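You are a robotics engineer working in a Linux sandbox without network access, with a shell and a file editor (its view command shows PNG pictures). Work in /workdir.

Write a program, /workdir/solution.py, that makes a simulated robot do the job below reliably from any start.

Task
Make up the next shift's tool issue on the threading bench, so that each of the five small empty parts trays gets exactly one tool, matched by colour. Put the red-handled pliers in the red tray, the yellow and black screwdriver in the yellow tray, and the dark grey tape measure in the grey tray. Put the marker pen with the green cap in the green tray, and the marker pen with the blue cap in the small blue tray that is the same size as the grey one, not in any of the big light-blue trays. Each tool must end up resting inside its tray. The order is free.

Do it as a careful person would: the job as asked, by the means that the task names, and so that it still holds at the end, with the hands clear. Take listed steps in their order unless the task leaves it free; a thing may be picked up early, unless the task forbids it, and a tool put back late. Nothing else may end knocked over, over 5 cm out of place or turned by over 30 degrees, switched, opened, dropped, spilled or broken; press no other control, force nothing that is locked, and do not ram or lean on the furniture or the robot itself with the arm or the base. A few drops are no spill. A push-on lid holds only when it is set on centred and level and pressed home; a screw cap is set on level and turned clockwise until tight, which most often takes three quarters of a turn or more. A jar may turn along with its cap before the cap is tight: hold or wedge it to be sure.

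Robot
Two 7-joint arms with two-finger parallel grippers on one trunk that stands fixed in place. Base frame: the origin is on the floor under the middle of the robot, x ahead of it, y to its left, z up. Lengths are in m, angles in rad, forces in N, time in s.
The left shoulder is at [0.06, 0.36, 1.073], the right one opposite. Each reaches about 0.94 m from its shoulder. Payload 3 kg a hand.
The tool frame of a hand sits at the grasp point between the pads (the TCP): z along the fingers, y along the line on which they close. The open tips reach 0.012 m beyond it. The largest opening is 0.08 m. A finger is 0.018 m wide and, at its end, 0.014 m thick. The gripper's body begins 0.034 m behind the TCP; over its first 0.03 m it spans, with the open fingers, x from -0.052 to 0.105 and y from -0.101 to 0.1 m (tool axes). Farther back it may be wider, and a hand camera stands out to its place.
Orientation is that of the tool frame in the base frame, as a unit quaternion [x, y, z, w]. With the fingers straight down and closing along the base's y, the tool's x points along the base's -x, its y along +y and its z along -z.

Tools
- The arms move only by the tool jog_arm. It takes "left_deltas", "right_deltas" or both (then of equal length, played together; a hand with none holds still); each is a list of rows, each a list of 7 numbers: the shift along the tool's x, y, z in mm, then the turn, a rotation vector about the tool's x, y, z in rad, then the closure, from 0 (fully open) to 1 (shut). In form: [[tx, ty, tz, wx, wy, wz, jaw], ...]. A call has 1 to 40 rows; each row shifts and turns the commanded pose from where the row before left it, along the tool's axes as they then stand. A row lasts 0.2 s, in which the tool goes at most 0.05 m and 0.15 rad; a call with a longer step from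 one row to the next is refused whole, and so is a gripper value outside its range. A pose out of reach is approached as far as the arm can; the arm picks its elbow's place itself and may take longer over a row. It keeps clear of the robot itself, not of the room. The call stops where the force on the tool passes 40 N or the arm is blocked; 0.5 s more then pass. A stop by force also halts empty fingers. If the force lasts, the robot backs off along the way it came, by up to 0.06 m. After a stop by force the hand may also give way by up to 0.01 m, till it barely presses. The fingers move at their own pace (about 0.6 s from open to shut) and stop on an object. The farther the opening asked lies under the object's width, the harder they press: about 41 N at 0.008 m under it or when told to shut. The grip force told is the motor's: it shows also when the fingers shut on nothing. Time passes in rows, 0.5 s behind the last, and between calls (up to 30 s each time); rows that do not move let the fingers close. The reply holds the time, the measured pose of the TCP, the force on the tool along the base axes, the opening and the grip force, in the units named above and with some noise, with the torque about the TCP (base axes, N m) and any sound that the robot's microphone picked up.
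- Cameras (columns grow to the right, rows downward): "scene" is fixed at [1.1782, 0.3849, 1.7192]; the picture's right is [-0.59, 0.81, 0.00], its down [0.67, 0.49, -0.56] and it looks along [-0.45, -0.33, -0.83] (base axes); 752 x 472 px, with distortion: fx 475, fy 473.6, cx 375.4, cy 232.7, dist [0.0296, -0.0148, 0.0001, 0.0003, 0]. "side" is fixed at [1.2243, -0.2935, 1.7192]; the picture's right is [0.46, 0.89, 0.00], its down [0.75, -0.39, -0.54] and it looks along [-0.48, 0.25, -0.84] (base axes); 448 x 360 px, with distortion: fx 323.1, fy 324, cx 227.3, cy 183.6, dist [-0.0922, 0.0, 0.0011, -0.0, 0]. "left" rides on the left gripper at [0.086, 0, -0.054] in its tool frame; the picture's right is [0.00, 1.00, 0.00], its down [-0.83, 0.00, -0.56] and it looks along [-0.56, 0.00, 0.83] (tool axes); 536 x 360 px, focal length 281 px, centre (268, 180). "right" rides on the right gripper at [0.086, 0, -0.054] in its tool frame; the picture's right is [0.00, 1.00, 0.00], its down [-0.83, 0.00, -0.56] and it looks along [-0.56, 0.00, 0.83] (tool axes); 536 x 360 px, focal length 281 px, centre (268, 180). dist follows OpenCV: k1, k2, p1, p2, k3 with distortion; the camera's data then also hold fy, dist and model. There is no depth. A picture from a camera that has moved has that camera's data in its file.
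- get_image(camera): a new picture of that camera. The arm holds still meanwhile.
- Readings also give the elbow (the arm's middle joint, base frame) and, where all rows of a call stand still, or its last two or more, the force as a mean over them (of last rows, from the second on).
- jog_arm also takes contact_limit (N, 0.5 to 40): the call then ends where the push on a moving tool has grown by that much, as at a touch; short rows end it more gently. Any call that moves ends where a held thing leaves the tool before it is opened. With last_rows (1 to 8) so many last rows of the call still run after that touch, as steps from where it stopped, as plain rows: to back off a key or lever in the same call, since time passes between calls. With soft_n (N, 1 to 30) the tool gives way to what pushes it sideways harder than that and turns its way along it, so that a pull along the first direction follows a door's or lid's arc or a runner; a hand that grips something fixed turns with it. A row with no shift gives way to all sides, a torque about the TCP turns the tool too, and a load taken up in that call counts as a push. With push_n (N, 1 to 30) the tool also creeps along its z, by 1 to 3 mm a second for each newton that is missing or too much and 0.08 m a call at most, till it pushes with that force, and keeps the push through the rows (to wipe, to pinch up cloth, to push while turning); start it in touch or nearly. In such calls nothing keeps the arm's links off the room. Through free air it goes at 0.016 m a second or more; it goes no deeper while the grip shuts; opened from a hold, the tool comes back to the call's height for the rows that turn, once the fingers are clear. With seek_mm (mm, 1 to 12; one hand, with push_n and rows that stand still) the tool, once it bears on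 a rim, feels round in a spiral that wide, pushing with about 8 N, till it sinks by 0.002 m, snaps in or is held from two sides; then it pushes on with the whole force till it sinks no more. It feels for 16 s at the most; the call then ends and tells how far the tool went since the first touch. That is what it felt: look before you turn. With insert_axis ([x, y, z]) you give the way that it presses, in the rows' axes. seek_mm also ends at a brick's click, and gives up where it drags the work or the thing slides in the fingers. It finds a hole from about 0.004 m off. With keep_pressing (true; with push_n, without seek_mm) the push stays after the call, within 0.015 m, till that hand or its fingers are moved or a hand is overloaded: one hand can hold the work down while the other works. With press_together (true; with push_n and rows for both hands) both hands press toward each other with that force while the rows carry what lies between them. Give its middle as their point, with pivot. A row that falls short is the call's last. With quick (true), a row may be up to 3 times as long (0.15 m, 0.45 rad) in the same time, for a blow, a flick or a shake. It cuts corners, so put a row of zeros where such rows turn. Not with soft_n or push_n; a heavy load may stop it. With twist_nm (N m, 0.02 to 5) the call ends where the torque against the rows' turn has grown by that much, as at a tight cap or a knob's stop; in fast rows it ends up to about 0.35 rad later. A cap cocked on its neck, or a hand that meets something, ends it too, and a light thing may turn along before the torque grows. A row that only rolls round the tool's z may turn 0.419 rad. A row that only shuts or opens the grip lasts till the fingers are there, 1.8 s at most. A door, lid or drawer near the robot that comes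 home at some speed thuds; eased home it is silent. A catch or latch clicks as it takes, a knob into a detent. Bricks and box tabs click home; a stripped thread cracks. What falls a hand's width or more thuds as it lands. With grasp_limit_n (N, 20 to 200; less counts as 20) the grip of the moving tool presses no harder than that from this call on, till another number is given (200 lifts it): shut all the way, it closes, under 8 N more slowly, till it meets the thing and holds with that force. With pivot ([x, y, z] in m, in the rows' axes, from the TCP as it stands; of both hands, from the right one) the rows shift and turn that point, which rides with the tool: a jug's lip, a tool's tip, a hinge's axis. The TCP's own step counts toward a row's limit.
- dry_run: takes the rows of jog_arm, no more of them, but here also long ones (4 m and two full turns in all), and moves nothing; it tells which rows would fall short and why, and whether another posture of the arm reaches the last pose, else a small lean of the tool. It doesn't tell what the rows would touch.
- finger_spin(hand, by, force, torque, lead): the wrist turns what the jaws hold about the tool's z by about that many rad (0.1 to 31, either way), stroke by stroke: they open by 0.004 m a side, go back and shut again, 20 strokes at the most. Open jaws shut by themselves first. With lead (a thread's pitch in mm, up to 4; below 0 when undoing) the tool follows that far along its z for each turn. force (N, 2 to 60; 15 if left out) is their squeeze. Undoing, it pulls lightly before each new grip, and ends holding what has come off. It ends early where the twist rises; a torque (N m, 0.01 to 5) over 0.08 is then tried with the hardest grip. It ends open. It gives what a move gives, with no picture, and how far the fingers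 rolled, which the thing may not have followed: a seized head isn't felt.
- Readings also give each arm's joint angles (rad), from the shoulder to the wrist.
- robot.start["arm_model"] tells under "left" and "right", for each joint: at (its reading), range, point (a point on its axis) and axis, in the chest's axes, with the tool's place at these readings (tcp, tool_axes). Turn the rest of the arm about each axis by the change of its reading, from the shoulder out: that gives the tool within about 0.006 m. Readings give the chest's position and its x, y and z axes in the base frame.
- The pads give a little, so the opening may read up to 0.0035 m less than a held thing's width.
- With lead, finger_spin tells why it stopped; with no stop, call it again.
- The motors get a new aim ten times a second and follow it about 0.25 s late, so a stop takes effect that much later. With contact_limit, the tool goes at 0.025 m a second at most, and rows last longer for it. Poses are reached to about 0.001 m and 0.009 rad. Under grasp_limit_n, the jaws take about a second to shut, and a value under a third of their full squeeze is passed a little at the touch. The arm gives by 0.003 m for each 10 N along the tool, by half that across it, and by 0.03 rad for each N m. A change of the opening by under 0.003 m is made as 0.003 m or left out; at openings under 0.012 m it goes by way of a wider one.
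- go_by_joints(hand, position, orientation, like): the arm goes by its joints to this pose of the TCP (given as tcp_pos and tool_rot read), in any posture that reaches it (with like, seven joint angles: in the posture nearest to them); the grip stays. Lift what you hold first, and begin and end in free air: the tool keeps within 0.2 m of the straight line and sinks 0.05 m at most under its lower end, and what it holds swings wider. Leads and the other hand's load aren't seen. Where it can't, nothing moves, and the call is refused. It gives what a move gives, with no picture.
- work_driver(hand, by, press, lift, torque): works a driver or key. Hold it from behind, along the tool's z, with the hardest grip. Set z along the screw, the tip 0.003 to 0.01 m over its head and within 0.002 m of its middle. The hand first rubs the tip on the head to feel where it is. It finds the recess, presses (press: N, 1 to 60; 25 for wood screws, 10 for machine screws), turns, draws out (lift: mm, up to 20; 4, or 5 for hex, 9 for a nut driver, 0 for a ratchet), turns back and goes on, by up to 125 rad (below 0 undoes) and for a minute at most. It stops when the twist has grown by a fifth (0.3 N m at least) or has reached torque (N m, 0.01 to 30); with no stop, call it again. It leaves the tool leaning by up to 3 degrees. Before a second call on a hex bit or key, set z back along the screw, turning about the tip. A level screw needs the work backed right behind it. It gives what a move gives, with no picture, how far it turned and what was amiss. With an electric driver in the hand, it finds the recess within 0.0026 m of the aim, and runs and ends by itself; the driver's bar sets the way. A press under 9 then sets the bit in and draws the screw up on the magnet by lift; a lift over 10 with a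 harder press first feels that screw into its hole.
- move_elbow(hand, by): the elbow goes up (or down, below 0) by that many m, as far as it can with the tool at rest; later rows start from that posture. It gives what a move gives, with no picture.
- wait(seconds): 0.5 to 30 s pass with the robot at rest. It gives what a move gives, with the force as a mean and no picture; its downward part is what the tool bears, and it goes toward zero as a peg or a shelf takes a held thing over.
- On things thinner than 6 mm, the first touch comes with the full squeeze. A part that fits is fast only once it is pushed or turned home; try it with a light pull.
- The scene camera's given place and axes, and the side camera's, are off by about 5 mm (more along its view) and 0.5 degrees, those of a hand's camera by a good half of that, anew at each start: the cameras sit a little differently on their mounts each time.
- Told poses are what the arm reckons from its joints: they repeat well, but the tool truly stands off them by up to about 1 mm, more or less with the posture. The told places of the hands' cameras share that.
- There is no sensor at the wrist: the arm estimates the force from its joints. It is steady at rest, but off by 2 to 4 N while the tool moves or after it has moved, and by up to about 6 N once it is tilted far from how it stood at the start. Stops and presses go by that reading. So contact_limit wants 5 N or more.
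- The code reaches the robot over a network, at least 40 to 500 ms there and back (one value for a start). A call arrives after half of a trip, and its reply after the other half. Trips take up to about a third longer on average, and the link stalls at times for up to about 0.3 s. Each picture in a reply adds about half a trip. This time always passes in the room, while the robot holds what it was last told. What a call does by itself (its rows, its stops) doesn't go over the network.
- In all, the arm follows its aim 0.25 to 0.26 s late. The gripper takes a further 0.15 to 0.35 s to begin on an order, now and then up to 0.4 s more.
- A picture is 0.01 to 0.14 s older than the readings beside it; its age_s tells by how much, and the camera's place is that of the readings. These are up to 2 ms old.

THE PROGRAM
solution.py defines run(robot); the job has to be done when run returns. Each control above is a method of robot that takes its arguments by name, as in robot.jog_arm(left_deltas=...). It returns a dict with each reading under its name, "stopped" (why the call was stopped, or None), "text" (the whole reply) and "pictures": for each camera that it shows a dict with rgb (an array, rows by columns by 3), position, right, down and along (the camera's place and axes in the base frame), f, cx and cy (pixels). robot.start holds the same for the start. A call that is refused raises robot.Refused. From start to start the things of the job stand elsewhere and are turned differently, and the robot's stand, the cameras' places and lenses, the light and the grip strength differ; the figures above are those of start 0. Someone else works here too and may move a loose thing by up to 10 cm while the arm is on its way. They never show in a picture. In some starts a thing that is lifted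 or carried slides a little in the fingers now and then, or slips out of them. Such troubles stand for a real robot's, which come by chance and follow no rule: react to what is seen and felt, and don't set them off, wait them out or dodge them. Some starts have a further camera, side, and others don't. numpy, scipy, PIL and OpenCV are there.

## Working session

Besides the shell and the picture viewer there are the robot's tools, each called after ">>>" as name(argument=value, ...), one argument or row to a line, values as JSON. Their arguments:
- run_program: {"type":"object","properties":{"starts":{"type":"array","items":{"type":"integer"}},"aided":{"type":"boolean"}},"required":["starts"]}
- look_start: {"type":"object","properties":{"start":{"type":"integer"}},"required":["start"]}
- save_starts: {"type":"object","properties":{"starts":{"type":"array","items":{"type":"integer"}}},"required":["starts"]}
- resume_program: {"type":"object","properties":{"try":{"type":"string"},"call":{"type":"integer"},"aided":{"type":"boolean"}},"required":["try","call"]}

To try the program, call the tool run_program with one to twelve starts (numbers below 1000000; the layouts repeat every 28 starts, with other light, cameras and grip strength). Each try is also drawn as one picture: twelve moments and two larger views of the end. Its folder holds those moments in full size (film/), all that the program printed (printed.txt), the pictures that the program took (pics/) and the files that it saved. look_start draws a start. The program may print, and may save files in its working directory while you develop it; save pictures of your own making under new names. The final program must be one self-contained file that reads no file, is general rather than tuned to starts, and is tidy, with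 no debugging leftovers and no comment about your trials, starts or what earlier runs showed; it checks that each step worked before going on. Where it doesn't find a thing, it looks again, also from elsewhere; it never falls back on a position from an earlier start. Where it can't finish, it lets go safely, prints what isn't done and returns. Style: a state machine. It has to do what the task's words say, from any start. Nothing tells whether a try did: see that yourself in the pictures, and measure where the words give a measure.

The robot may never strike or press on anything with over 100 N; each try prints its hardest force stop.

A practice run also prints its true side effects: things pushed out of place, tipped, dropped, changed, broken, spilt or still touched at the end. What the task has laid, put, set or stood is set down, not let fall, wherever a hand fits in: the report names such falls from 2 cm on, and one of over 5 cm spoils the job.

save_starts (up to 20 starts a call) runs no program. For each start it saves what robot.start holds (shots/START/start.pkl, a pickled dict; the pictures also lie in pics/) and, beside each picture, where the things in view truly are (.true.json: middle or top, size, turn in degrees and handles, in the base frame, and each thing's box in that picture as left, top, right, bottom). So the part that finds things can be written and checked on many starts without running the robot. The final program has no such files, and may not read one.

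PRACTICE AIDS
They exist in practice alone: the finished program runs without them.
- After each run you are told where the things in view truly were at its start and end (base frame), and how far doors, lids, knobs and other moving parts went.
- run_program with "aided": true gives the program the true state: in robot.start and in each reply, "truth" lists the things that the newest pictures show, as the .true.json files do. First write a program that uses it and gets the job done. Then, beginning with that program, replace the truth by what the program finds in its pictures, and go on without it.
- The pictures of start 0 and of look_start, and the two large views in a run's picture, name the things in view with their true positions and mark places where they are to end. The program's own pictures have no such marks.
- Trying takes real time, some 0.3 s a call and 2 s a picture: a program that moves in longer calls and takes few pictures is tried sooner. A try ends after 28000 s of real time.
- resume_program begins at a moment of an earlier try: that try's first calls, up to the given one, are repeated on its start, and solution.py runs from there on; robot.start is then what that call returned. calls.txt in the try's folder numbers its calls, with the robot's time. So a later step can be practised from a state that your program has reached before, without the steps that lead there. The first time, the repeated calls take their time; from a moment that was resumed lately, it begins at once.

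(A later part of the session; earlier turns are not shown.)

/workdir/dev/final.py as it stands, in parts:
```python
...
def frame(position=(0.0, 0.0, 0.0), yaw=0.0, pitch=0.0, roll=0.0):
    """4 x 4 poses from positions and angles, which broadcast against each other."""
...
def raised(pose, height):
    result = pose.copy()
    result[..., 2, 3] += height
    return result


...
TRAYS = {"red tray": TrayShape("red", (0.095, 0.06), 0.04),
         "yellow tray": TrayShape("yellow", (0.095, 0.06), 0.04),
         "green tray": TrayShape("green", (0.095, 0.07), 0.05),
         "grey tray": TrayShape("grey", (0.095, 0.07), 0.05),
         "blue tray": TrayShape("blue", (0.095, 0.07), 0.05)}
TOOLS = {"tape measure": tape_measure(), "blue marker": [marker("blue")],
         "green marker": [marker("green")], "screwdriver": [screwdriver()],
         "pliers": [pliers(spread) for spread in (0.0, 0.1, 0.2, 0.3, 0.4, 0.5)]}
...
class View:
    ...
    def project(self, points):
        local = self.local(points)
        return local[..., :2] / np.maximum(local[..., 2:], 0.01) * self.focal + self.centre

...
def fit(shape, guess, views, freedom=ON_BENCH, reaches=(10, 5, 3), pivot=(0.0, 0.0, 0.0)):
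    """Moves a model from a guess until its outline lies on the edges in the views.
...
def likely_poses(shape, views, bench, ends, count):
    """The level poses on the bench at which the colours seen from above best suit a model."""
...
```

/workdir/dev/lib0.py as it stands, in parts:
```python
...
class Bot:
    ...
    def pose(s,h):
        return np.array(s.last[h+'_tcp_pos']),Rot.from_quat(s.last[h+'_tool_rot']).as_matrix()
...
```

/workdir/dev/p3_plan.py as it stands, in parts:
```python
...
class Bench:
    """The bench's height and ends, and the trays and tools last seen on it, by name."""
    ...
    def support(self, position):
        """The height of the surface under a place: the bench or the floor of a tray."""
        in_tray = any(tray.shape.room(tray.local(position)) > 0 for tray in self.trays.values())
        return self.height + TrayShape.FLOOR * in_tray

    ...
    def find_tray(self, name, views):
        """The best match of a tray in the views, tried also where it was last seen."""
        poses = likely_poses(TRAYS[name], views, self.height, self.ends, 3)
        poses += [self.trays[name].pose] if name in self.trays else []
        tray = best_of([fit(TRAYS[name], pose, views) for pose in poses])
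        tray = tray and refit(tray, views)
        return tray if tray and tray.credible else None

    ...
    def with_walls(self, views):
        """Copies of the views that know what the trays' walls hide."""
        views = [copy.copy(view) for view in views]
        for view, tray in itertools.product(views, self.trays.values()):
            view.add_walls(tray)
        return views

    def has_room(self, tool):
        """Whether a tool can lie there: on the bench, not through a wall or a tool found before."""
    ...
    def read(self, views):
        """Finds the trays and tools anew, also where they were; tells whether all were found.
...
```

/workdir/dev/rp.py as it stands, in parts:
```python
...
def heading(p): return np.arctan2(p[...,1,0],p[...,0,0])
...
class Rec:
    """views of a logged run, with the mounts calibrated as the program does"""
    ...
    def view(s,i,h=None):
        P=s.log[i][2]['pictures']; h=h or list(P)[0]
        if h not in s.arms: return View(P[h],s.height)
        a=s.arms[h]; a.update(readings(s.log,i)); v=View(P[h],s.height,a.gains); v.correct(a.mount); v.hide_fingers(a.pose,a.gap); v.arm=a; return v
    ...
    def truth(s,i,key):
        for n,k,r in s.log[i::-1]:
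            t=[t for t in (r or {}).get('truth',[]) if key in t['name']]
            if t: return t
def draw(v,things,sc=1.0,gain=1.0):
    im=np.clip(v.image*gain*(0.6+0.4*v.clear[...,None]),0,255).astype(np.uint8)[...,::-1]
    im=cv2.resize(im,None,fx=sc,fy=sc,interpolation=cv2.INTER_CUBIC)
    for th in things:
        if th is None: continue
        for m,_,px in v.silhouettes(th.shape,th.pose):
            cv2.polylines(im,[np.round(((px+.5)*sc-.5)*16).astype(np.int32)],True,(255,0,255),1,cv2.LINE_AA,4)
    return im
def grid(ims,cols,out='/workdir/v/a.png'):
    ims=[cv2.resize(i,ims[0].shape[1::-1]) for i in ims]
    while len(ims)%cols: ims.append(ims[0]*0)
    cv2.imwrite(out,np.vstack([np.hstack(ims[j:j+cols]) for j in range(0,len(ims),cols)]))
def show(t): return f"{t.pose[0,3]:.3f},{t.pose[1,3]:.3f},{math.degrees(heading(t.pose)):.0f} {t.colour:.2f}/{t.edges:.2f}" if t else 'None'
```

>>> run_program(
  starts=[416,419,420,421,422,423,424,425,426,427,429,445],
  aided=true,
)

```text
start 416: the program ran to its end; ended at 296 s after 142 calls; force stops 0; side effects: pliers was let fall 2 cm into its place; picture: runs/026_start416/film.png
truly, at the start (base frame, m): pliers middle [0.74, -0.364, 0.758], turned -123.0 degrees; parts tray middle [0.938, -0.389, 0.77], turned -84.0 degrees; cross screwdriver middle [0.69, -0.04, 0.761], turned 128.0 degrees; parts tray middle [0.858, -0.156, 0.77], turned 1.0 degrees; marker pen middle [0.724, 0.184, 0.759], turned 101.0 degrees; parts tray middle [0.88, 0.0, 0.775], turned 0.0 degrees; tape measure middle [0.645, 0.193, 0.783], turned -122.0 degrees; parts tray middle [0.88, 0.16, 0.775], turned 0.0 degrees; marker pen middle [0.637, 0.409, 0.759], turned -109.0 degrees; parts tray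 middle [0.832, 0.418, 0.775], turned -99.0 degrees
truly, at the end (base frame, m): pliers middle [0.928, -0.388, 0.762], turned -105.0 degrees; parts tray middle [0.938, -0.389, 0.77], turned -84.0 degrees; cross screwdriver middle [0.853, -0.169, 0.765], turned -19.0 degrees; parts tray middle [0.858, -0.156, 0.77], turned 1.0 degrees; marker pen middle [0.874, 0.004, 0.764], turned 173.0 degrees; parts tray middle [0.88, 0.0, 0.775], turned 0.0 degrees; tape measure middle [0.847, 0.165, 0.787], turned -167.0 degrees; parts tray middle [0.88, 0.16, 0.775], turned 0.0 degrees; marker pen middle [0.814, 0.418, 0.763], turned -94.0 degrees; parts tray middle [0.832, 0.418, 0.775], turned -99.0 degrees
Each tool rests in its tray.
ca | TA ok | BL ok | GR ok | SC ok | PL ap gr li ca re | PL ok | fi 296s real 734s

start 419: the program ran to its end; ended at 306 s after 137 calls; force stops 0; side effects: none; picture: runs/026_start419/film.png
truly, at the start (base frame, m): pliers middle [0.707, -0.448, 0.758], turned -30.0 degrees; parts tray middle [0.906, -0.374, 0.77], turned -7.0 degrees; cross screwdriver middle [0.7, -0.16, 0.761], turned -90.0 degrees; parts tray middle [0.88, -0.16, 0.77], turned 0.0 degrees; marker pen middle [0.724, 0.036, 0.759], turned 80.0 degrees; parts tray middle [0.88, 0.0, 0.775], turned 0.0 degrees; tape measure middle [0.634, 0.086, 0.783], turned 70.0 degrees; parts tray middle [0.88, 0.16, 0.775], turned 0.0 degrees; marker pen middle [0.627, 0.444, 0.759], turned -88.0 degrees; parts tray middle [0.847, 0.348, 0.775], turned -100.0 degrees
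truly, at the end (base frame, m): pliers middle [0.909, -0.366, 0.762], turned 173.0 degrees; parts tray middle [0.906, -0.374, 0.77], turned -7.0 degrees; cross screwdriver middle [0.875, -0.181, 0.765], turned -18.0 degrees; parts tray middle [0.88, -0.16, 0.77], turned 0.0 degrees; marker pen middle [0.872, -0.009, 0.763], turned 11.0 degrees; parts tray middle [0.88, 0.0, 0.775], turned 0.0 degrees; tape measure middle [0.842, 0.17, 0.787], turned 5.0 degrees; parts tray middle [0.88, 0.16, 0.775], turned 0.0 degrees; marker pen middle [0.832, 0.346, 0.763], turned -79.0 degrees; parts tray middle [0.847, 0.348, 0.775], turned -100.0 degrees
Each tool rests in its tray.
ca | TA ok | BL ap gr | SC ok | PL ok | BL ok | GR ok | fi 306s real 774s

start 420: the program ran to its end; ended at 293 s after 124 calls; force stops 0; side effects: none; picture: runs/026_start420/film.png
truly, at the start (base frame, m): pliers middle [0.763, -0.432, 0.758], turned 15.0 degrees; parts tray middle [0.88, -0.31, 0.77], turned 0.0 degrees; cross screwdriver middle [0.67, -0.215, 0.761], turned -25.0 degrees; parts tray middle [0.88, -0.16, 0.77], turned 0.0 degrees; marker pen middle [0.664, 0.032, 0.759], turned -74.0 degrees; parts tray middle [0.824, -0.007, 0.775], turned 177.0 degrees; tape measure middle [0.702, 0.204, 0.783], turned -29.0 degrees; parts tray middle [0.88, 0.16, 0.775], turned 0.0 degrees; marker pen middle [0.668, 0.429, 0.759], turned -96.0 degrees; parts tray middle [0.862, 0.403, 0.775], turned 174.0 degrees
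truly, at the end (base frame, m): pliers middle [0.88, -0.32, 0.762], turned -1.0 degrees; parts tray middle [0.88, -0.31, 0.77], turned 0.0 degrees; cross screwdriver middle [0.88, -0.166, 0.765], turned -2.0 degrees; parts tray middle [0.88, -0.16, 0.77], turned 0.0 degrees; marker pen middle [0.81, -0.011, 0.763], turned -37.0 degrees; parts tray middle [0.824, -0.007, 0.775], turned 177.0 degrees; tape measure middle [0.849, 0.164, 0.787], turned 2.0 degrees; parts tray middle [0.88, 0.16, 0.775], turned 0.0 degrees; marker pen middle [0.843, 0.405, 0.763], turned -145.0 degrees; parts tray middle [0.862, 0.403, 0.775], turned 174.0 degrees
Each tool rests in its tray.
ca | TA ok | BL ok | GR ok | SC ok | PL ok | fi 292s real 673s

start 421: the program ran to its end; ended at 257 s after 125 calls; force stops 0; side effects: none; picture: runs/026_start421/film.png
truly, at the start (base frame, m): pliers middle [0.673, -0.437, 0.758], turned -142.0 degrees; parts tray middle [0.854, -0.38, 0.77], turned -74.0 degrees; cross screwdriver middle [0.72, -0.124, 0.761], turned 92.0 degrees; parts tray middle [0.88, -0.16, 0.77], turned 0.0 degrees; marker pen middle [0.672, 0.031, 0.759], turned -173.0 degrees; parts tray middle [0.88, 0.0, 0.775], turned 0.0 degrees; tape measure middle [0.659, 0.163, 0.783], turned -58.0 degrees; parts tray middle [0.88, 0.16, 0.775], turned 0.0 degrees; marker pen middle [0.838, 0.496, 0.759], turned 12.0 degrees; parts tray middle [0.892, 0.351, 0.775], turned -19.0 degrees
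truly, at the end (base frame, m): pliers middle [0.851, -0.38, 0.762], turned -75.0 degrees; parts tray middle [0.854, -0.38, 0.77], turned -74.0 degrees; cross screwdriver middle [0.877, -0.166, 0.765], turned -4.0 degrees; parts tray middle [0.88, -0.16, 0.77], turned 0.0 degrees; marker pen middle [0.873, 0.011, 0.763], turned 174.0 degrees; parts tray middle [0.88, 0.0, 0.775], turned 0.0 degrees; tape measure middle [0.846, 0.168, 0.787], turned 0.0 degrees; parts tray middle [0.88, 0.16, 0.775], turned 0.0 degrees; marker pen middle [0.879, 0.336, 0.763], turned -19.0 degrees; parts tray middle [0.892, 0.351, 0.775], turned -19.0 degrees
Each tool rests in its tray.
ca | TA ok | BL ok | GR ok | SC ok | PL ok | fi 257s real 631s

start 422: the program ran to its end; ended at 294 s after 123 calls; force stops 0; side effects: none; picture: runs/026_start422/film.png
truly, at the start (base frame, m): pliers middle [0.652, -0.374, 0.758], turned 118.0 degrees; parts tray middle [0.862, -0.286, 0.77], turned 12.0 degrees; cross screwdriver middle [0.69, -0.201, 0.761], turned 74.0 degrees; parts tray middle [0.88, -0.11, 0.77], turned 0.0 degrees; marker pen middle [0.693, 0.073, 0.759], turned -61.0 degrees; parts tray middle [0.88, 0.05, 0.775], turned 0.0 degrees; tape measure middle [0.647, 0.254, 0.783], turned 45.0 degrees; parts tray middle [0.88, 0.21, 0.775], turned 0.0 degrees; marker pen middle [0.641, 0.589, 0.759], turned 72.0 degrees; parts tray middle [0.889, 0.412, 0.775], turned 54.0 degrees
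truly, at the end (base frame, m): pliers middle [0.864, -0.278, 0.762], turned -168.0 degrees; parts tray middle [0.864, -0.286, 0.77], turned 12.0 degrees; cross screwdriver middle [0.879, -0.114, 0.765], turned -2.0 degrees; parts tray middle [0.88, -0.11, 0.77], turned 0.0 degrees; marker pen middle [0.867, 0.046, 0.763], turned -27.0 degrees; parts tray middle [0.88, 0.05, 0.775], turned 0.0 degrees; tape measure middle [0.851, 0.211, 0.787], turned 0.0 degrees; parts tray middle [0.88, 0.21, 0.775], turned 0.0 degrees; marker pen middle [0.88, 0.401, 0.763], turned 18.0 degrees; parts tray middle [0.889, 0.412, 0.775], turned 54.0 degrees; insulating sleeve middle [0.813, -0.7, 0.823], turned -151.0 degrees; insulating sleeve middle [0.868, -0.696, 0.823], turned 115.0 degrees
Each tool rests in its tray.
ca | TA ok | BL ok | GR ok | SC ok | PL ok | fi 293s real 684s

start 423: the program ran to its end; ended at 381 s after 149 calls; force stops 0; side effects: none; picture: runs/026_start423/film.png
truly, at the start (base frame, m): pliers middle [0.806, -0.445, 0.758], turned -153.0 degrees; parts tray middle [0.88, -0.31, 0.77], turned 0.0 degrees; cross screwdriver middle [0.756, 0.039, 0.761], turned -90.0 degrees; parts tray middle [0.88, -0.16, 0.77], turned 0.0 degrees; marker pen middle [0.71, 0.115, 0.759], turned 80.0 degrees; parts tray middle [0.88, 0.0, 0.775], turned 0.0 degrees; tape measure middle [0.633, 0.222, 0.783], turned 118.0 degrees; parts tray middle [0.88, 0.16, 0.775], turned 0.0 degrees; marker pen middle [0.718, 0.278, 0.759], turned -104.0 degrees; parts tray middle [0.932, 0.359, 0.775], turned 77.0 degrees
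truly, at the end (base frame, m): pliers middle [0.881, -0.3, 0.762], turned -180.0 degrees; parts tray middle [0.88, -0.31, 0.77], turned 0.0 degrees; cross screwdriver middle [0.871, -0.17, 0.765], turned -27.0 degrees; parts tray middle [0.88, -0.16, 0.77], turned 0.0 degrees; marker pen middle [0.872, -0.011, 0.763], turned 9.0 degrees; parts tray middle [0.88, -0.001, 0.775], turned 0.0 degrees; tape measure middle [0.846, 0.164, 0.787], turned 179.0 degrees; parts tray middle [0.88, 0.16, 0.775], turned 0.0 degrees; marker pen middle [0.935, 0.337, 0.763], turned 41.0 degrees; parts tray middle [0.932, 0.359, 0.775], turned 77.0 degrees
Each tool rests in its tray.
ca | TA ok | BL ok | PL ok | GR ok | SC ap gr | SC ap gr | SC ok | fi 380s real 915s

start 424: the program ran to its end; ended at 340 s after 127 calls; force stops 0; side effects: none; picture: runs/026_start424/film.png
truly, at the start (base frame, m): pliers middle [0.632, -0.402, 0.758], turned 97.0 degrees; parts tray middle [0.825, -0.35, 0.77], turned -108.0 degrees; cross screwdriver middle [0.647, -0.152, 0.761], turned -114.0 degrees; parts tray middle [0.88, -0.16, 0.77], turned 0.0 degrees; marker pen middle [0.709, 0.021, 0.759], turned 109.0 degrees; parts tray middle [0.88, 0.0, 0.775], turned 0.0 degrees; tape measure middle [0.661, 0.203, 0.783], turned 126.0 degrees; parts tray middle [0.88, 0.16, 0.775], turned 0.0 degrees; marker pen middle [0.836, 0.507, 0.759], turned 64.0 degrees; parts tray middle [0.88, 0.32, 0.775], turned 0.0 degrees
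truly, at the end (base frame, m): pliers middle [0.818, -0.346, 0.762], turned -108.0 degrees; parts tray middle [0.825, -0.35, 0.77], turned -108.0 degrees; cross screwdriver middle [0.875, -0.175, 0.765], turned -19.0 degrees; parts tray middle [0.88, -0.16, 0.77], turned 0.0 degrees; marker pen middle [0.878, 0.008, 0.763], turned 170.0 degrees; parts tray middle [0.88, 0.0, 0.775], turned 0.0 degrees; tape measure middle [0.845, 0.167, 0.787], turned 179.0 degrees; parts tray middle [0.88, 0.16, 0.775], turned 0.0 degrees; marker pen middle [0.865, 0.317, 0.763], turned -32.0 degrees; parts tray middle [0.88, 0.32, 0.775], turned 0.0 degrees
Each tool rests in its tray.
ca | TA ap ok | BL ok | SC ok | PL ok | GR ok | fi 339s real 806s

start 425: the program ran to its end; ended at 299 s after 140 calls; force stops 0; side effects: none; picture: runs/026_start425/film.png
truly, at the start (base frame, m): pliers middle [0.652, -0.506, 0.758], turned -69.0 degrees; parts tray middle [0.85, -0.375, 0.77], turned -140.0 degrees; cross screwdriver middle [0.676, -0.116, 0.761], turned -144.0 degrees; parts tray middle [0.88, -0.11, 0.77], turned 0.0 degrees; marker pen middle [0.648, 0.086, 0.759], turned 61.0 degrees; parts tray middle [0.88, 0.05, 0.775], turned 0.0 degrees; tape measure middle [0.752, 0.398, 0.783], turned -95.0 degrees; parts tray middle [0.88, 0.21, 0.775], turned 0.0 degrees; marker pen middle [0.857, 0.489, 0.759], turned 175.0 degrees; parts tray middle [0.88, 0.37, 0.775], turned 0.0 degrees
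truly, at the end (base frame, m): pliers middle [0.849, -0.371, 0.762], turned -140.0 degrees; parts tray middle [0.85, -0.375, 0.77], turned -140.0 degrees; cross screwdriver middle [0.878, -0.123, 0.765], turned -12.0 degrees; parts tray middle [0.88, -0.11, 0.77], turned 0.0 degrees; marker pen middle [0.873, 0.065, 0.763], turned -1.0 degrees; parts tray middle [0.88, 0.05, 0.775], turned 0.0 degrees; tape measure middle [0.85, 0.204, 0.77], turned -117.0 degrees; parts tray middle [0.88, 0.21, 0.775], turned 0.0 degrees; marker pen middle [0.879, 0.362, 0.763], turned -179.0 degrees; parts tray middle [0.88, 0.37, 0.775], turned 0.0 degrees; insulating sleeve middle [0.813, -0.7, 0.823], turned -151.0 degrees; insulating sleeve middle [0.868, -0.696, 0.823], turned 115.0 degrees
Each tool rests in its tray.
ca | TA ap gr li re | BL ok | GR ok | SC ok | PL ok | TA ok | fi 299s real 715s

start 426: the program ran to its end; ended at 322 s after 139 calls; force stops 0; side effects: none; picture: runs/026_start426/film.png
truly, at the start (base frame, m): pliers middle [0.658, -0.361, 0.758], turned -105.0 degrees; parts tray middle [0.898, -0.463, 0.77], turned -75.0 degrees; cross screwdriver middle [0.762, -0.355, 0.761], turned 75.0 degrees; parts tray middle [0.922, -0.246, 0.77], turned -169.0 degrees; marker pen middle [0.636, -0.038, 0.759], turned -85.0 degrees; parts tray middle [0.804, -0.054, 0.775], turned -179.0 degrees; tape measure middle [0.631, 0.117, 0.783], turned -109.0 degrees; parts tray middle [0.891, 0.115, 0.775], turned -179.0 degrees; marker pen middle [0.66, 0.469, 0.759], turned -41.0 degrees; parts tray middle [0.854, 0.347, 0.775], turned 108.0 degrees
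truly, at the end (base frame, m): pliers middle [0.899, -0.467, 0.762], turned -54.0 degrees; parts tray middle [0.898, -0.463, 0.77], turned -75.0 degrees; cross screwdriver middle [0.918, -0.246, 0.765], turned 10.0 degrees; parts tray middle [0.922, -0.246, 0.77], turned -169.0 degrees; marker pen middle [0.801, -0.064, 0.763], turned -23.0 degrees; parts tray middle [0.804, -0.054, 0.775], turned -179.0 degrees; tape measure middle [0.852, 0.126, 0.787], turned 0.0 degrees; parts tray middle [0.891, 0.115, 0.775], turned -179.0 degrees; marker pen middle [0.847, 0.351, 0.764], turned -44.0 degrees; parts tray middle [0.854, 0.347, 0.775], turned 108.0 degrees
Each tool rests in its tray.
ca | TA ok | BL ap gr | GR ok | SC ok | BL ok | PL ok | fi 321s real 807s

start 427: the program ran to its end; ended at 352 s after 157 calls; force stops 0; side effects: none; picture: runs/026_start427/film.png
truly, at the start (base frame, m): pliers middle [0.681, -0.273, 0.758], turned -170.0 degrees; parts tray middle [0.906, -0.378, 0.77], turned 170.0 degrees; cross screwdriver middle [0.694, -0.089, 0.761], turned -40.0 degrees; parts tray middle [0.88, -0.11, 0.77], turned 0.0 degrees; marker pen middle [0.689, 0.203, 0.759], turned -17.0 degrees; parts tray middle [0.88, 0.05, 0.775], turned 0.0 degrees; tape measure middle [0.638, 0.094, 0.783], turned 141.0 degrees; parts tray middle [0.88, 0.21, 0.775], turned 0.0 degrees; marker pen middle [0.705, 0.31, 0.759], turned 140.0 degrees; parts tray middle [0.902, 0.431, 0.775], turned 99.0 degrees
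truly, at the end (base frame, m): pliers middle [0.909, -0.37, 0.762], turned 170.0 degrees; parts tray middle [0.906, -0.378, 0.77], turned 170.0 degrees; cross screwdriver middle [0.883, -0.122, 0.765], turned -8.0 degrees; parts tray middle [0.88, -0.11, 0.77], turned 0.0 degrees; marker pen middle [0.865, 0.045, 0.763], turned -29.0 degrees; parts tray middle [0.88, 0.05, 0.775], turned 0.0 degrees; tape measure middle [0.846, 0.211, 0.787], turned -180.0 degrees; parts tray middle [0.88, 0.21, 0.775], turned 0.0 degrees; marker pen middle [0.882, 0.429, 0.764], turned 106.0 degrees; parts tray middle [0.902, 0.431, 0.775], turned 99.0 degrees; insulating sleeve middle [0.813, -0.7, 0.823], turned -151.0 degrees; insulating sleeve middle [0.868, -0.696, 0.823], turned 115.0 degrees
Each tool rests in its tray.
ca | TA ok | BL ap gr li re | GR ap gr li re | SC ok | PL ok | BL ok | GR ok | fi 352s real 830s

start 429: the program ran to its end; ended at 363 s after 140 calls; force stops 0; side effects: none; picture: runs/026_start429/film.png
truly, at the start (base frame, m): pliers middle [0.711, -0.515, 0.758], turned 44.0 degrees; parts tray middle [0.908, -0.402, 0.77], turned -116.0 degrees; cross screwdriver middle [0.682, -0.206, 0.761], turned -18.0 degrees; parts tray middle [0.88, -0.16, 0.77], turned 0.0 degrees; marker pen middle [0.717, 0.198, 0.759], turned -100.0 degrees; parts tray middle [0.88, 0.0, 0.775], turned 0.0 degrees; tape measure middle [0.662, 0.172, 0.783], turned -85.0 degrees; parts tray middle [0.88, 0.16, 0.775], turned 0.0 degrees; marker pen middle [0.639, 0.421, 0.759], turned -71.0 degrees; parts tray middle [0.804, 0.397, 0.775], turned 77.0 degrees
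truly, at the end (base frame, m): pliers middle [0.921, -0.407, 0.762], turned 43.0 degrees; parts tray middle [0.908, -0.402, 0.77], turned -116.0 degrees; cross screwdriver middle [0.88, -0.163, 0.765], turned 0.0 degrees; parts tray middle [0.88, -0.16, 0.77], turned 0.0 degrees; marker pen middle [0.87, 0.015, 0.763], turned -5.0 degrees; parts tray middle [0.88, 0.0, 0.775], turned 0.0 degrees; tape measure middle [0.848, 0.162, 0.787], turned 0.0 degrees; parts tray middle [0.88, 0.16, 0.775], turned 0.0 degrees; marker pen middle [0.802, 0.399, 0.763], turned -76.0 degrees; parts tray middle [0.804, 0.397, 0.775], turned 77.0 degrees
Each tool rests in its tray.
ca | TA ok | BL ap gr | SC ok | BL ok | GR ok | PL ok | fi 362s real 862s

start 445: the program ran to its end; ended at 444 s after 200 calls; force stops 0; side effects: none; picture: runs/026_start445/film.png
truly, at the start (base frame, m): pliers middle [0.785, -0.474, 0.758], turned 85.0 degrees; parts tray middle [0.916, -0.365, 0.77], turned -96.0 degrees; cross screwdriver middle [0.654, -0.265, 0.761], turned 54.0 degrees; parts tray middle [0.88, -0.16, 0.77], turned 0.0 degrees; marker pen middle [0.699, -0.088, 0.759], turned -79.0 degrees; parts tray middle [0.88, 0.0, 0.775], turned 0.0 degrees; tape measure middle [0.626, -0.001, 0.783], turned -99.0 degrees; parts tray middle [0.88, 0.16, 0.775], turned 0.0 degrees; marker pen middle [0.663, 0.406, 0.759], turned 42.0 degrees; parts tray middle [0.867, 0.353, 0.775], turned -160.0 degrees; taped lead bundle middle [0.28, -0.892, 0.841], turned -90.0 degrees
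truly, at the end (base frame, m): pliers middle [0.921, -0.369, 0.762], turned -72.0 degrees; parts tray middle [0.916, -0.365, 0.77], turned -96.0 degrees; cross screwdriver middle [0.88, -0.164, 0.765], turned -2.0 degrees; parts tray middle [0.88, -0.16, 0.77], turned 0.0 degrees; marker pen middle [0.871, -0.003, 0.762], turned -171.0 degrees; parts tray middle [0.88, 0.0, 0.775], turned 0.0 degrees; tape measure middle [0.85, 0.166, 0.787], turned -2.0 degrees; parts tray middle [0.88, 0.16, 0.775], turned 0.0 degrees; marker pen middle [0.858, 0.354, 0.763], turned -10.0 degrees; parts tray middle [0.867, 0.353, 0.775], turned -160.0 degrees
Not done: screwdriver not seen resting in the yellow tray.
ca | TA ap gr li ca al lo ca al lo re | BL ok | GR ap gr li re | SC ap gr | GR ok | SC ok | PL ok | fi 444s real 1221s
```

```bash
cd /workdir; grep -E 'SURVEY>' runs/026_start445/trace.txt | tail -3 | cut -c1-420; grep -A14 'APPROACH screw' runs/026_start423/trace.txt | sed -E 's/(re|ye|gr|bl|..\*) 0\.[89][^|]*\| //g' | cut -c1-140 | head -16; cd dev; cat > d21.py <<'E'
exec(open('/workdir/dev/rp.py').read())
d,call,n=sys.argv[1].split(':'); call=int(call); R=Rec(d); b=Bench(); b.height=R.height; b.ends=R.ends
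idx=[j for j in R.pics if j<=call][-int(n):][:4]; vs=[R.view(j) for j in idx]
b.trays={n:x for n in TRAYS if (x:=b.find_tray(n,vs))}; vs=b.with_walls(vs); sh=TOOLS['screwdriver'][0]
for p in likely_poses(sh,vs,b.height,b.ends,10):
    t=fit(sh,raised(p,b.support(p[:3,3])-b.height),vs); print(p[:2,3],round(math.degrees(heading(p))),show(t),b.has_room(t))
T=R.truth(call,'screw')[0]; t=fit(sh,frame(T['centre'],math.radians(T['yaw'])),vs); print(T['centre'],T['yaw'],show(t)); ims=[]
for v in vs:
    u=v.project(t.pose[:3,3][None])[0]
    if 0<u[0]<536:
        print(show(fit(sh,t.pose,[v])))
        for im in (draw(v,[],3.0),cv2.resize((np.dstack([v.materials['dark'],v.materials['yellow'],v.materials['yellow']])*255).astype(np.uint8),None,fx=3,fy=3)): ims.append(cv2.getRectSubPix(im,(330,400),tuple(map(float,3*u))))
grid(ims,4)
E
OMP_NUM_THREADS=1 python d21.py 026_start445:200:12
```

```text
[131 280s] SURVEY>CHOOSE re 0.916,-0.365,84 0.63/1.00 | ye 0.880,-0.160,-0 0.52/0.90 | gr 0.879,0.000,0 0.74/0.96 | gr 0.879,0.160,-0 0.66/0.97 | bl 0.866,0.353,20 0.77/0.99 | bl* 0.858,0.355,-11 0.66/0.99 | gr* 0.871,-0.004,-171 0.65/0.99 | ta* 0.849,0.166,179 0.59/0.99 | pl 0.778,-0.471,84 0.58/1.00 | sc 0.679,-0.324,57 0.38/1.00 q -0.24 -0.52
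[166 356s] SURVEY>CHOOSE re 0.916,-0.365,84 0.62/0.99 | ye 0.880,-0.160,-0 0.64/0.88 | gr 0.879,0.000,-0 0.75/0.94 | gr 0.879,0.160,0 0.60/0.97 | bl 0.866,0.353,20 0.75/0.99 | bl* 0.858,0.356,-10 0.66/0.98 | gr* 0.871,-0.004,-171 0.65/0.98 | pl 0.777,-0.471,84 0.58/1.00 | ta* 0.849,0.167,179 0.58/0.99 q -0.34 -0.08
[200 444s] SURVEY>CHOOSE re 0.916,-0.365,84 0.61/1.00 | ye 0.880,-0.159,-0 0.65/0.88 | gr 0.879,0.000,-0 0.76/0.94 | gr 0.879,0.160,0 0.60/0.97 | bl 0.866,0.353,20 0.75/0.99 | bl* 0.858,0.356,-10 0.65/0.99 | gr* 0.871,-0.004,-172 0.65/0.98 | pl* 0.929,-0.368,-72 0.59/0.97 | ta* 0.849,0.167,179 0.57/0.98 q -0.25 -0.42
[104 257s] CHOOSE>APPROACH screwdriver right cost 19.2 spot None at -0.038 lean 12/10 open 0.030
[106 271s] APPROACH>GRASP 0.754,0.041,-92 0.65/0.99 d [-0.1 -0.  -0.5]
[110 283s] GRASP>SURVEY gap 0.0296 F 0.0 off [-0.5  1.2 87.5] bias [0. 0. 0.] moved 0
[117 293s] SURVEY>CHOOSE sc 0.754,0.040,-91 0.61/1.00 | ta* 0.846,0.163,-0 0.60/0.99 q -0.35 -0.08
[117 293s] CHOOSE>APPROACH screwdriver right cost 29.0 spot None at -0.038 lean 12/11 open 0.032
[119 306s] APPROACH>GRASP 0.754,0.040,-92 0.64/0.99 d [ 0.4 -0.1 -0.4]
[122 315s] GRASP>SURVEY gap 0.0323 F 0.1 off [ 0.6 -1.5 87. ] bias [0. 0. 0.] moved 0
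[128 321s] SURVEY>CHOOSE sc 0.754,0.040,-91 0.61/1.00 | ta* 0.846,0.163,-0 0.59/1.00 q -0.34 -0.29
[128 321s] CHOOSE>APPROACH screwdriver right cost 37.3 spot None at -0.038 lean 12/7 open 0.029
[130 339s] APPROACH>GRASP 0.755,0.041,-91 0.65/0.99 d [-0.4  0.4 -0.1]
[135 351s] GRASP>LIFT gap 0.0226 F 39.2 off [-0.4 -0.5 -1.1] bias [-2.1 -5.1  5.4] moved 1
[136 354s] LIFT>CARRY 
[137 359s] CARRY>ALIGN gap 0.0226
[138 359s] ALIGN>LOWER hold [ 0.8 -0.2  1.1  0.1 -1.5 -0.1] tray 0.880,-0.160,0 0.95/1.00 d [1.9 0.4] fall 5
[141 370s] LOWER>RELEASE off [ 0.4  0.4 -0.6] 
[143 373s] RELEASE>SURVEY 
[ 0.875 -0.178] -24 0.871,-0.177,-23 0.53/0.63 True
[ 0.809 -0.145] 150 0.803,-0.139,151 0.48/0.58 False
[ 0.875 -0.145] 30 0.872,-0.146,30 0.52/0.54 True
[ 0.812 -0.181] -150 0.807,-0.186,-147 0.50/0.62 False
[ 0.806 -0.163] 180 0.802,-0.161,178 0.51/0.64 False
[ 0.815 -0.127] 120 0.816,-0.128,120 0.43/0.56 False
[ 0.818 -0.196] -120 0.817,-0.193,-128 0.46/0.47 False
[ 0.872 -0.127] 60 0.866,-0.131,55 0.44/0.51 False
[ 0.872 -0.193] -54 0.864,-0.183,-49 0.44/0.54 False
[ 0.857 -0.205] 138 0.864,-0.203,137 0.40/0.60 False
[0.88, -0.164, 0.765] -2.0 0.876,-0.162,-0 0.51/0.83
0.876,-0.160,2 0.61/0.98
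0.877,-0.163,-1 0.49/0.76
0.876,-0.165,-3 0.39/0.93
```

```bash
cd /workdir; ls; ls dev; cat dev/build.sh; cat dev/p4_job.py
```

```text
dev
pics
runs
shots
solution.py
start0
v
build.sh
cal_test.py
col.py
d1.py
d10.py
d11.py
d12.py
d13.py
d14.py
d15.py
d16.py
d17.py
d18.py
d19.py
d2.py
d20.py
d21.py
d3.py
d4.py
d5.py
d6.py
d7.py
d8.py
d9.py
dbg.py
e1.py
e2.py
e3.py
e4.py
e5.py
e6.py
e7.py
ed.py
env.py
final.py
hook.py
lib0.py
meas.py
mont.py
old
p1_base.py
p2_vision.py
p3_plan.py
p4_job.py
rp.py
t_hand.py
t_hold.py
t_hold2.py
t_lay.py
t_plan.py
t_reg.py
t_vis.py
cd /workdir/dev; cat p1_base.py p2_vision.py p3_plan.py p4_job.py > final.py
if [ "$1" = final ]; then cp final.py ../solution.py; else cat final.py hook.py > ../solution.py; fi
python -c "import ast;ast.parse(open('../solution.py').read())" && wc -l final.py


# ---------------------------------------------------------------- the robot

# Stations are (x, y outward, z, yaw, lean); a later tour is made only if the one before fails.
OVERVIEW = (0.66, 0.34, 1.11, math.pi, 0.7)
CALIBRATION_TOURS = [
    [(0.62, 0.30, 0.95, 0.0, 0.0), (0.68, 0.36, 0.95, 1.6, 0.0), (0.67, 0.30, 0.93, math.pi, 0.6),
     OVERVIEW],
    [(0.66, 0.40, 0.95, 2.6, 0.4), (0.70, 0.24, 0.97, 1.2, 0.0), (0.58, 0.38, 0.98, 0.0, 0.0),
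     OVERVIEW]]
SURVEY_TOURS = [
    [(0.66, 0.16, 1.11, math.pi, 0.7), (0.66, 0.42, 1.11, math.pi, 0.7)],
    [(0.72, 0.14, 1.03, math.pi, 0.6), (0.60, 0.28, 1.03, math.pi, 0.6),
     (0.72, 0.50, 1.03, 2.8, 0.6), (0.66, 0.42, 1.11, 2.6, 0.6)]]
# A hand whose camera is washed out keeps aside, and the other looks at its half of the bench too.
ASIDE = (0.62, 0.54, 1.11, math.pi, 0.7)
ACROSS = [(0.66, -0.06, 1.11, math.pi, 0.7), (0.62, -0.21, 1.17, math.pi, 0.7)]
WASHED_OUT = 185     # the median brightness from which a picture is of no use


class Rig:
    """The robot's controls, in terms of arms, poses and views."""
    TOUCH = 6.0      # N

    def __init__(self, robot, bench):
        self.robot, self.bench = robot, bench
        self.arms = [Arm("left", 1, robot.start), Arm("right", -1, robot.start)]

    def jog(self, rows, **options):
        """Plays each arm's rows; tells whether they all ran."""
        count = max(len(own) for own in rows.values())
        for first in range(0, count, 40):
            deltas = {arm.name + "_deltas": (own + [arm.row()] * count)[:count][first:first + 40]
                      for arm, own in rows.items()}
            try:
                readings = self.robot.jog_arm(**deltas, **options)
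            except self.robot.Refused:
                return False
            for arm in self.arms:
                arm.update(readings)
            if readings["stopped"]:
                return False
        return True

    def move(self, paths, pace=0.04, turn=0.13):
        """Takes arms through free air along lists of poses; tells whether they got there."""
        if not self.jog({arm: arm.rows(path, pace, turn) for arm, path in paths.items()}):
            return False
        rest = {arm: arm.rows(path[-1:], pace, turn) for arm, path in paths.items()
                if apart(arm.pose, path[-1]) > 0.004}
        return (not rest or self.jog(rest)) and all(
            apart(arm.pose, path[-1]) < 0.006 for arm, path in paths.items())

    def unwind(self, arm):
        """Turns back an upper arm that has wound up about its own axis; the hand stays put."""
        if abs(arm.joints[2]) > 0.5:
            try:
                arm.update(self.robot.go_by_joints(
                    hand=arm.name, position=arm.pose[:3, 3].tolist(),
                    orientation=Rotation.from_matrix(arm.pose[:3, :3]).as_quat().tolist(),
                    like=[0.0, 0.0, 0.0, *arm.joints[3:]]))
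            except self.robot.Refused:
                print(f"The {arm.name} arm keeps its posture.")

    def feel_down(self, arm, target):
        """Lowers a hand slowly onto a pose, or until it touches; gives the height left to go."""
        for stage in (raised(target, 0.03), target):
            if not self.jog({arm: arm.rows([stage], 0.003, 0.02)}, contact_limit=self.TOUCH):
                break
        return arm.pose[2, 3] - target[2, 3]

    def set_opening(self, arm, opening):
        arm.opening = min(opening, MAX_OPENING)
        self.jog({arm: [arm.row()]})

    def view(self, arm, picture=None):
        """What a hand's camera sees, in a new picture unless one is given."""
        picture = picture or self.robot.get_image(camera=arm.name)["pictures"][arm.name]
        view = View(picture, self.bench.height, arm.gains)
        view.correct(arm.mount)
        view.hide_fingers(arm.pose, arm.gap)
        view.clear *= arm.sees
        return view

    def room_views(self):
        """What the fixed cameras see."""
        return [View(self.robot.get_image(camera=name)["pictures"][name], self.bench.height)
                for name in ("scene", "side") if name in self.robot.start["pictures"]]

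    def tour(self, stations):
        """Takes the hands that see to each of these stations; gives their views from there."""
        views = {arm: [] for arm in self.arms if arm.sees}
        for station in stations:
            self.move({arm: [arm.station(*(station if arm.sees else ASIDE))] for arm in self.arms})
            for arm in views:
                views[arm].append(self.view(arm))
        for arm in self.arms:
            self.unwind(arm)
        return views


# ---------------------------------------------------------------- the job

class State(Enum):
    CALIBRATE = auto()
    SURVEY = auto()
    CHOOSE = auto()
    APPROACH = auto()
    DRAG = auto()
    GRASP = auto()
    LIFT = auto()
    CARRY = auto()
    ALIGN = auto()
    FIND_TRAY = auto()
    DIVERT = auto()
    LOWER = auto()
    RELEASE = auto()
    FINISH = auto()
    DONE = auto()


class Job:
    """The state machine: each state is a method that acts, checks and names the next state."""
    ERRANDS_PER_TOOL = 14
    LOOKS_PER_ERRAND = 6
    GOOD_PLAN = 9.0      # an errand this cheap is taken without planning the other tools
    DETOUR = 35.0        # what it costs to move a tool first, for a better grip afterwards

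    def __init__(self, robot):
        self.bench = Bench()
        self.rig = Rig(robot, self.bench)
        self.errand = None
        self.errands_begun, self.detours = Counter(), Counter()
        self.slipped = {}     # whether a tool left the fingers by itself when it was last held
        self.looks = 0

    def run(self):
        state = State.CALIBRATE
        while state is not State.DONE:
            state = getattr(self, state.name.lower())()

    # -- looking at the whole bench

    def calibrate(self):
        """Measures the hand cameras' mounts and the bench's height and ends."""
        rig, pictures = self.rig, self.rig.robot.start["pictures"]
        views = {arm: [rig.view(arm, pictures[arm.name])] for arm in rig.arms}
        heights = {}
        for stations in CALIBRATION_TOURS:
            for arm, new_views in rig.tour(stations).items():
                views[arm] += new_views
                result = calibrate(views[arm], arm.side)
                if result:
                    arm.mount, heights[arm] = result
            if len(heights) == len(rig.arms):
                break
        self.bench.height = np.mean(list(heights.values()) or BENCH_HEIGHT)
        overviews = {arm: own[-1] for arm, own in views.items()}
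        for arm, view in overviews.items():
            view.correct(arm.mount)
            arm.gains, arm.sees = view.gains, np.median(view.image / view.gains) < WASHED_OUT
        self.bench.ends = sorted(bench_end(view, arm.side, self.bench.height)
                                 for arm, view in overviews.items())
        return State.SURVEY

    def survey(self):
        """Finds all trays and tools, from more stations if one is missing."""
        views, across = [], [] if all(arm.sees for arm in self.rig.arms) else ACROSS
        for first, *others in SURVEY_TOURS:
            views += itertools.chain(*self.rig.tour([first, *across, *others]).values())
            if self.bench.read(views):
                break
        return State.CHOOSE

    def choose(self):
        """Picks the next errand: straight to a tray, or else one that makes a tool handier."""
        bench = self.bench
        names = [name for name in sorted(TOOLS, key=self.errands_begun.__getitem__)
                 if name in bench.tools and TRAY_OF[name] in bench.trays and not bench.is_done(name)
                 and self.errands_begun[name] < self.ERRANDS_PER_TOOL]
        pairs = [(name, arm) for name in names for arm in self.rig.arms
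                 if arm.may_reach(bench.tools[name])]
        errands = []
        for name, arm in pairs:
            content = any(other.cost < self.GOOD_PLAN and other.name != name for other in errands)
            if not content and bench.tools[name].shape in TOOLS[name]:
                errands.append(Errand(bench, name, arm).plan())
        if all(errand.cost > self.DETOUR for errand in errands):
            for name, arm in pairs:
                spot = bench.trays[TRAY_OF[name]].pose[1, 3] / 3
                errands += [kind(bench, name, arm, spot).plan() for kind in (Errand, Drag)]
        self.errand = min((errand for errand in errands if errand.cost < IMPOSSIBLE),
                          key=self.rank, default=None)
        if not self.errand:
            return State.FINISH
        self.errands_begun[self.errand.name] += 1
        self.detours[self.errand.name] += self.errand.spot is not None
        self.looks = 0
        return State.APPROACH

    def rank(self, errand):
        detour = self.DETOUR + 10 * self.detours[errand.name]
        return errand.cost + detour * (errand.spot is not None)

    # -- picking a tool up

    def approach(self):
        """Looks at the tool from close by; plans anew if the grip no longer suits what it shows."""
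        errand, arm, bench = self.errand, self.errand.arm, self.bench
        arm.opening = errand.grip.opening
        lookout = errand.tool.pose @ errand.grip.grasp @ LOOK_BACK
        self.looks += 1
        if self.looks > self.LOOKS_PER_ERRAND or not self.rig.move({arm: [lookout]}):
            return self.withdraw()
        view = self.rig.view(arm)
        bench.review_trays(view, (errand.tool.pose @ errand.grip.grasp)[:3, 3])
        views = bench.with_walls([view])
        tool = refit(errand.tool, views)
        if tool.credible or not arm.sees:
            errand.tool = bench.tools[errand.name] = tool
            if errand.grasp_cost(errand.grip) < IMPOSSIBLE:
                return State.DRAG if isinstance(errand, Drag) else State.GRASP
        else:
            del bench.tools[errand.name]
            tool = best_of(bench.candidates(errand.name, views))
            if not tool or tool.shape not in TOOLS[errand.name]:
                return self.withdraw()
            bench.tools[errand.name] = tool
        self.errand = type(errand)(bench, errand.name, arm, errand.spot).plan()
        return State.APPROACH if self.errand.cost < IMPOSSIBLE else self.withdraw()

    def drag(self):
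        """Feels for the tool's top and draws it along; the next survey shows how far it went."""
        errand, arm = self.errand, self.errand.arm
        target = errand.tool.pose @ errand.grip.grasp
        if self.rig.move({arm: [self.bench.travelling(target, hand_points(0.0))]}):
            if 0.001 < self.rig.feel_down(arm, raised(target, -0.008)) < 0.02:
                pressed = raised(arm.pose, -0.002)
                self.rig.move({arm: [pressed, frame(errand.stroke) @ pressed]}, pace=0.003)
        return self.withdraw()

    def grasp(self):
        """Feels down to the tool, closes the fingers and checks their gap."""
        errand, arm = self.errand, self.errand.arm
        target = errand.tool.pose @ errand.grip.grasp
        above = self.bench.travelling(target, hand_points(arm.opening))
        if self.rig.move({arm: [above]}) and self.rig.feel_down(arm, target) < 0.003:
            self.rig.set_opening(arm, 0.0)
            if errand.is_held():
                errand.grip.hold[2, 3] += arm.pose[2, 3] - target[2, 3]
                errand.note_hold(self.rig.view(arm))
                return State.LIFT
            self.rig.set_opening(arm, errand.grip.opening)
        self.bench.misses.append(target)
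        return self.withdraw()

    def lift(self):
        """Takes the tool up and checks that it came along."""
        errand = self.errand
        self.rig.move({errand.arm: errand.way_up()}, pace=0.015)
        self.looks = 0
        return State.CARRY if errand.is_held() else State.RELEASE

    # -- setting it down

    def carry(self):
        """Takes the tool up and over to where it is to be set down."""
        errand, arm = self.errand, self.errand.arm
        arrived = self.rig.move({arm: errand.way_over()}, pace=0.02, turn=0.1)
        if not errand.is_held():
            return State.RELEASE
        self.looks += 1
        if self.looks > self.LOOKS_PER_ERRAND:
            return State.DIVERT
        return State.ALIGN if arrived else State.CARRY

    def align(self):
        """Measures the tool in the fingers and the tray below, and plans the set-down anew."""
        errand, arm, bench = self.errand, self.errand.arm, self.bench
        view = self.rig.view(arm)
        errand.measure_hold(view)
        errand.hide_tool(view)
        if errand.spot is None:
            tray = refit(bench.trays[TRAY_OF[errand.name]], [view])
            if not tray.credible:
                return State.FIND_TRAY
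            bench.trays[TRAY_OF[errand.name]] = tray
        if not errand.plan_set_down():
            return State.DIVERT
        shift = np.linalg.norm((errand.set_down - arm.pose)[:2, 3])
        return State.LOWER if shift < 0.04 else State.CARRY

    def find_tray(self):
        """Searches for a tray that is no longer under the hand."""
        errand, bench = self.errand, self.bench
        views = [self.rig.view(arm) for arm in self.rig.arms] + self.rig.room_views()
        for view in views:
            errand.hide_tool(view)
        name = TRAY_OF[errand.name]
        tray = best_of(filter(None, (bench.find_tray(name, [view]) for view in views)))
        if not tray:
            return State.DIVERT
        known = bench.trays[name]
        unmoved = apart(known.pose, tray.pose) < 0.025
        bench.trays[name] = known if unmoved else tray
        if not errand.plan_set_down():
            return State.DIVERT
        return State.LOWER if unmoved else State.CARRY

    def divert(self):
        """Gives up the planned place for a free spot on the bench, or for the place right below."""
        errand, arm = self.errand, self.errand.arm
        if errand.spot is None:
            errand.spot, self.looks = arm.pose[1, 3], 0
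            if errand.plan_set_down():
                return State.CARRY
        self.rig.feel_down(arm, raised(arm.pose, self.bench.height + TIP - arm.pose[2, 3]))
        return State.RELEASE

    def lower(self):
        """Feels down until the tool is at or close over the surface; looks again if it is not."""
        errand, arm = self.errand, self.errand.arm
        if self.rig.move({arm: errand.way_over()}, pace=0.02, turn=0.1):
            short = self.rig.feel_down(arm, errand.set_down)
            if short < 0.008 or (self.looks > 1 and errand.fall() < 0.03):
                return State.RELEASE
        return State.CARRY if errand.is_held() else State.RELEASE

    def release(self):
        """Opens the fingers a little, and notes whether the tool was still in them."""
        errand, arm = self.errand, self.errand.arm
        self.slipped[errand.name] = not errand.is_held()
        self.rig.set_opening(arm, max(arm.gap, errand.grip.width) + RELEASE_PLAY)
        return self.withdraw()

    def withdraw(self):
        """Lifts the empty hand straight out of the way."""
        arm = self.errand.arm
        clear = self.bench.travelling(arm.pose, hand_points(arm.opening))
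        if clear[2, 3] > arm.pose[2, 3]:
            self.rig.move({arm: [clear]}, pace=0.015)
        arm.opening = MAX_OPENING
        return State.SURVEY

    def finish(self):
        """The hands are empty and high over the bench; says how the last survey found things."""
        for name, tray in TRAY_OF.items():
            if not self.bench.is_done(name):
                print(f"Not done: {name} not seen resting in the {tray}.")
            elif self.slipped.get(name):
                print(f"Not set down: {name} slipped out of the fingers into the {tray}.")
        if all(map(self.bench.is_done, TOOLS)):
            print("Each tool rests in its tray.")
        return State.DONE


def run(robot):
    Job(robot).run()
```

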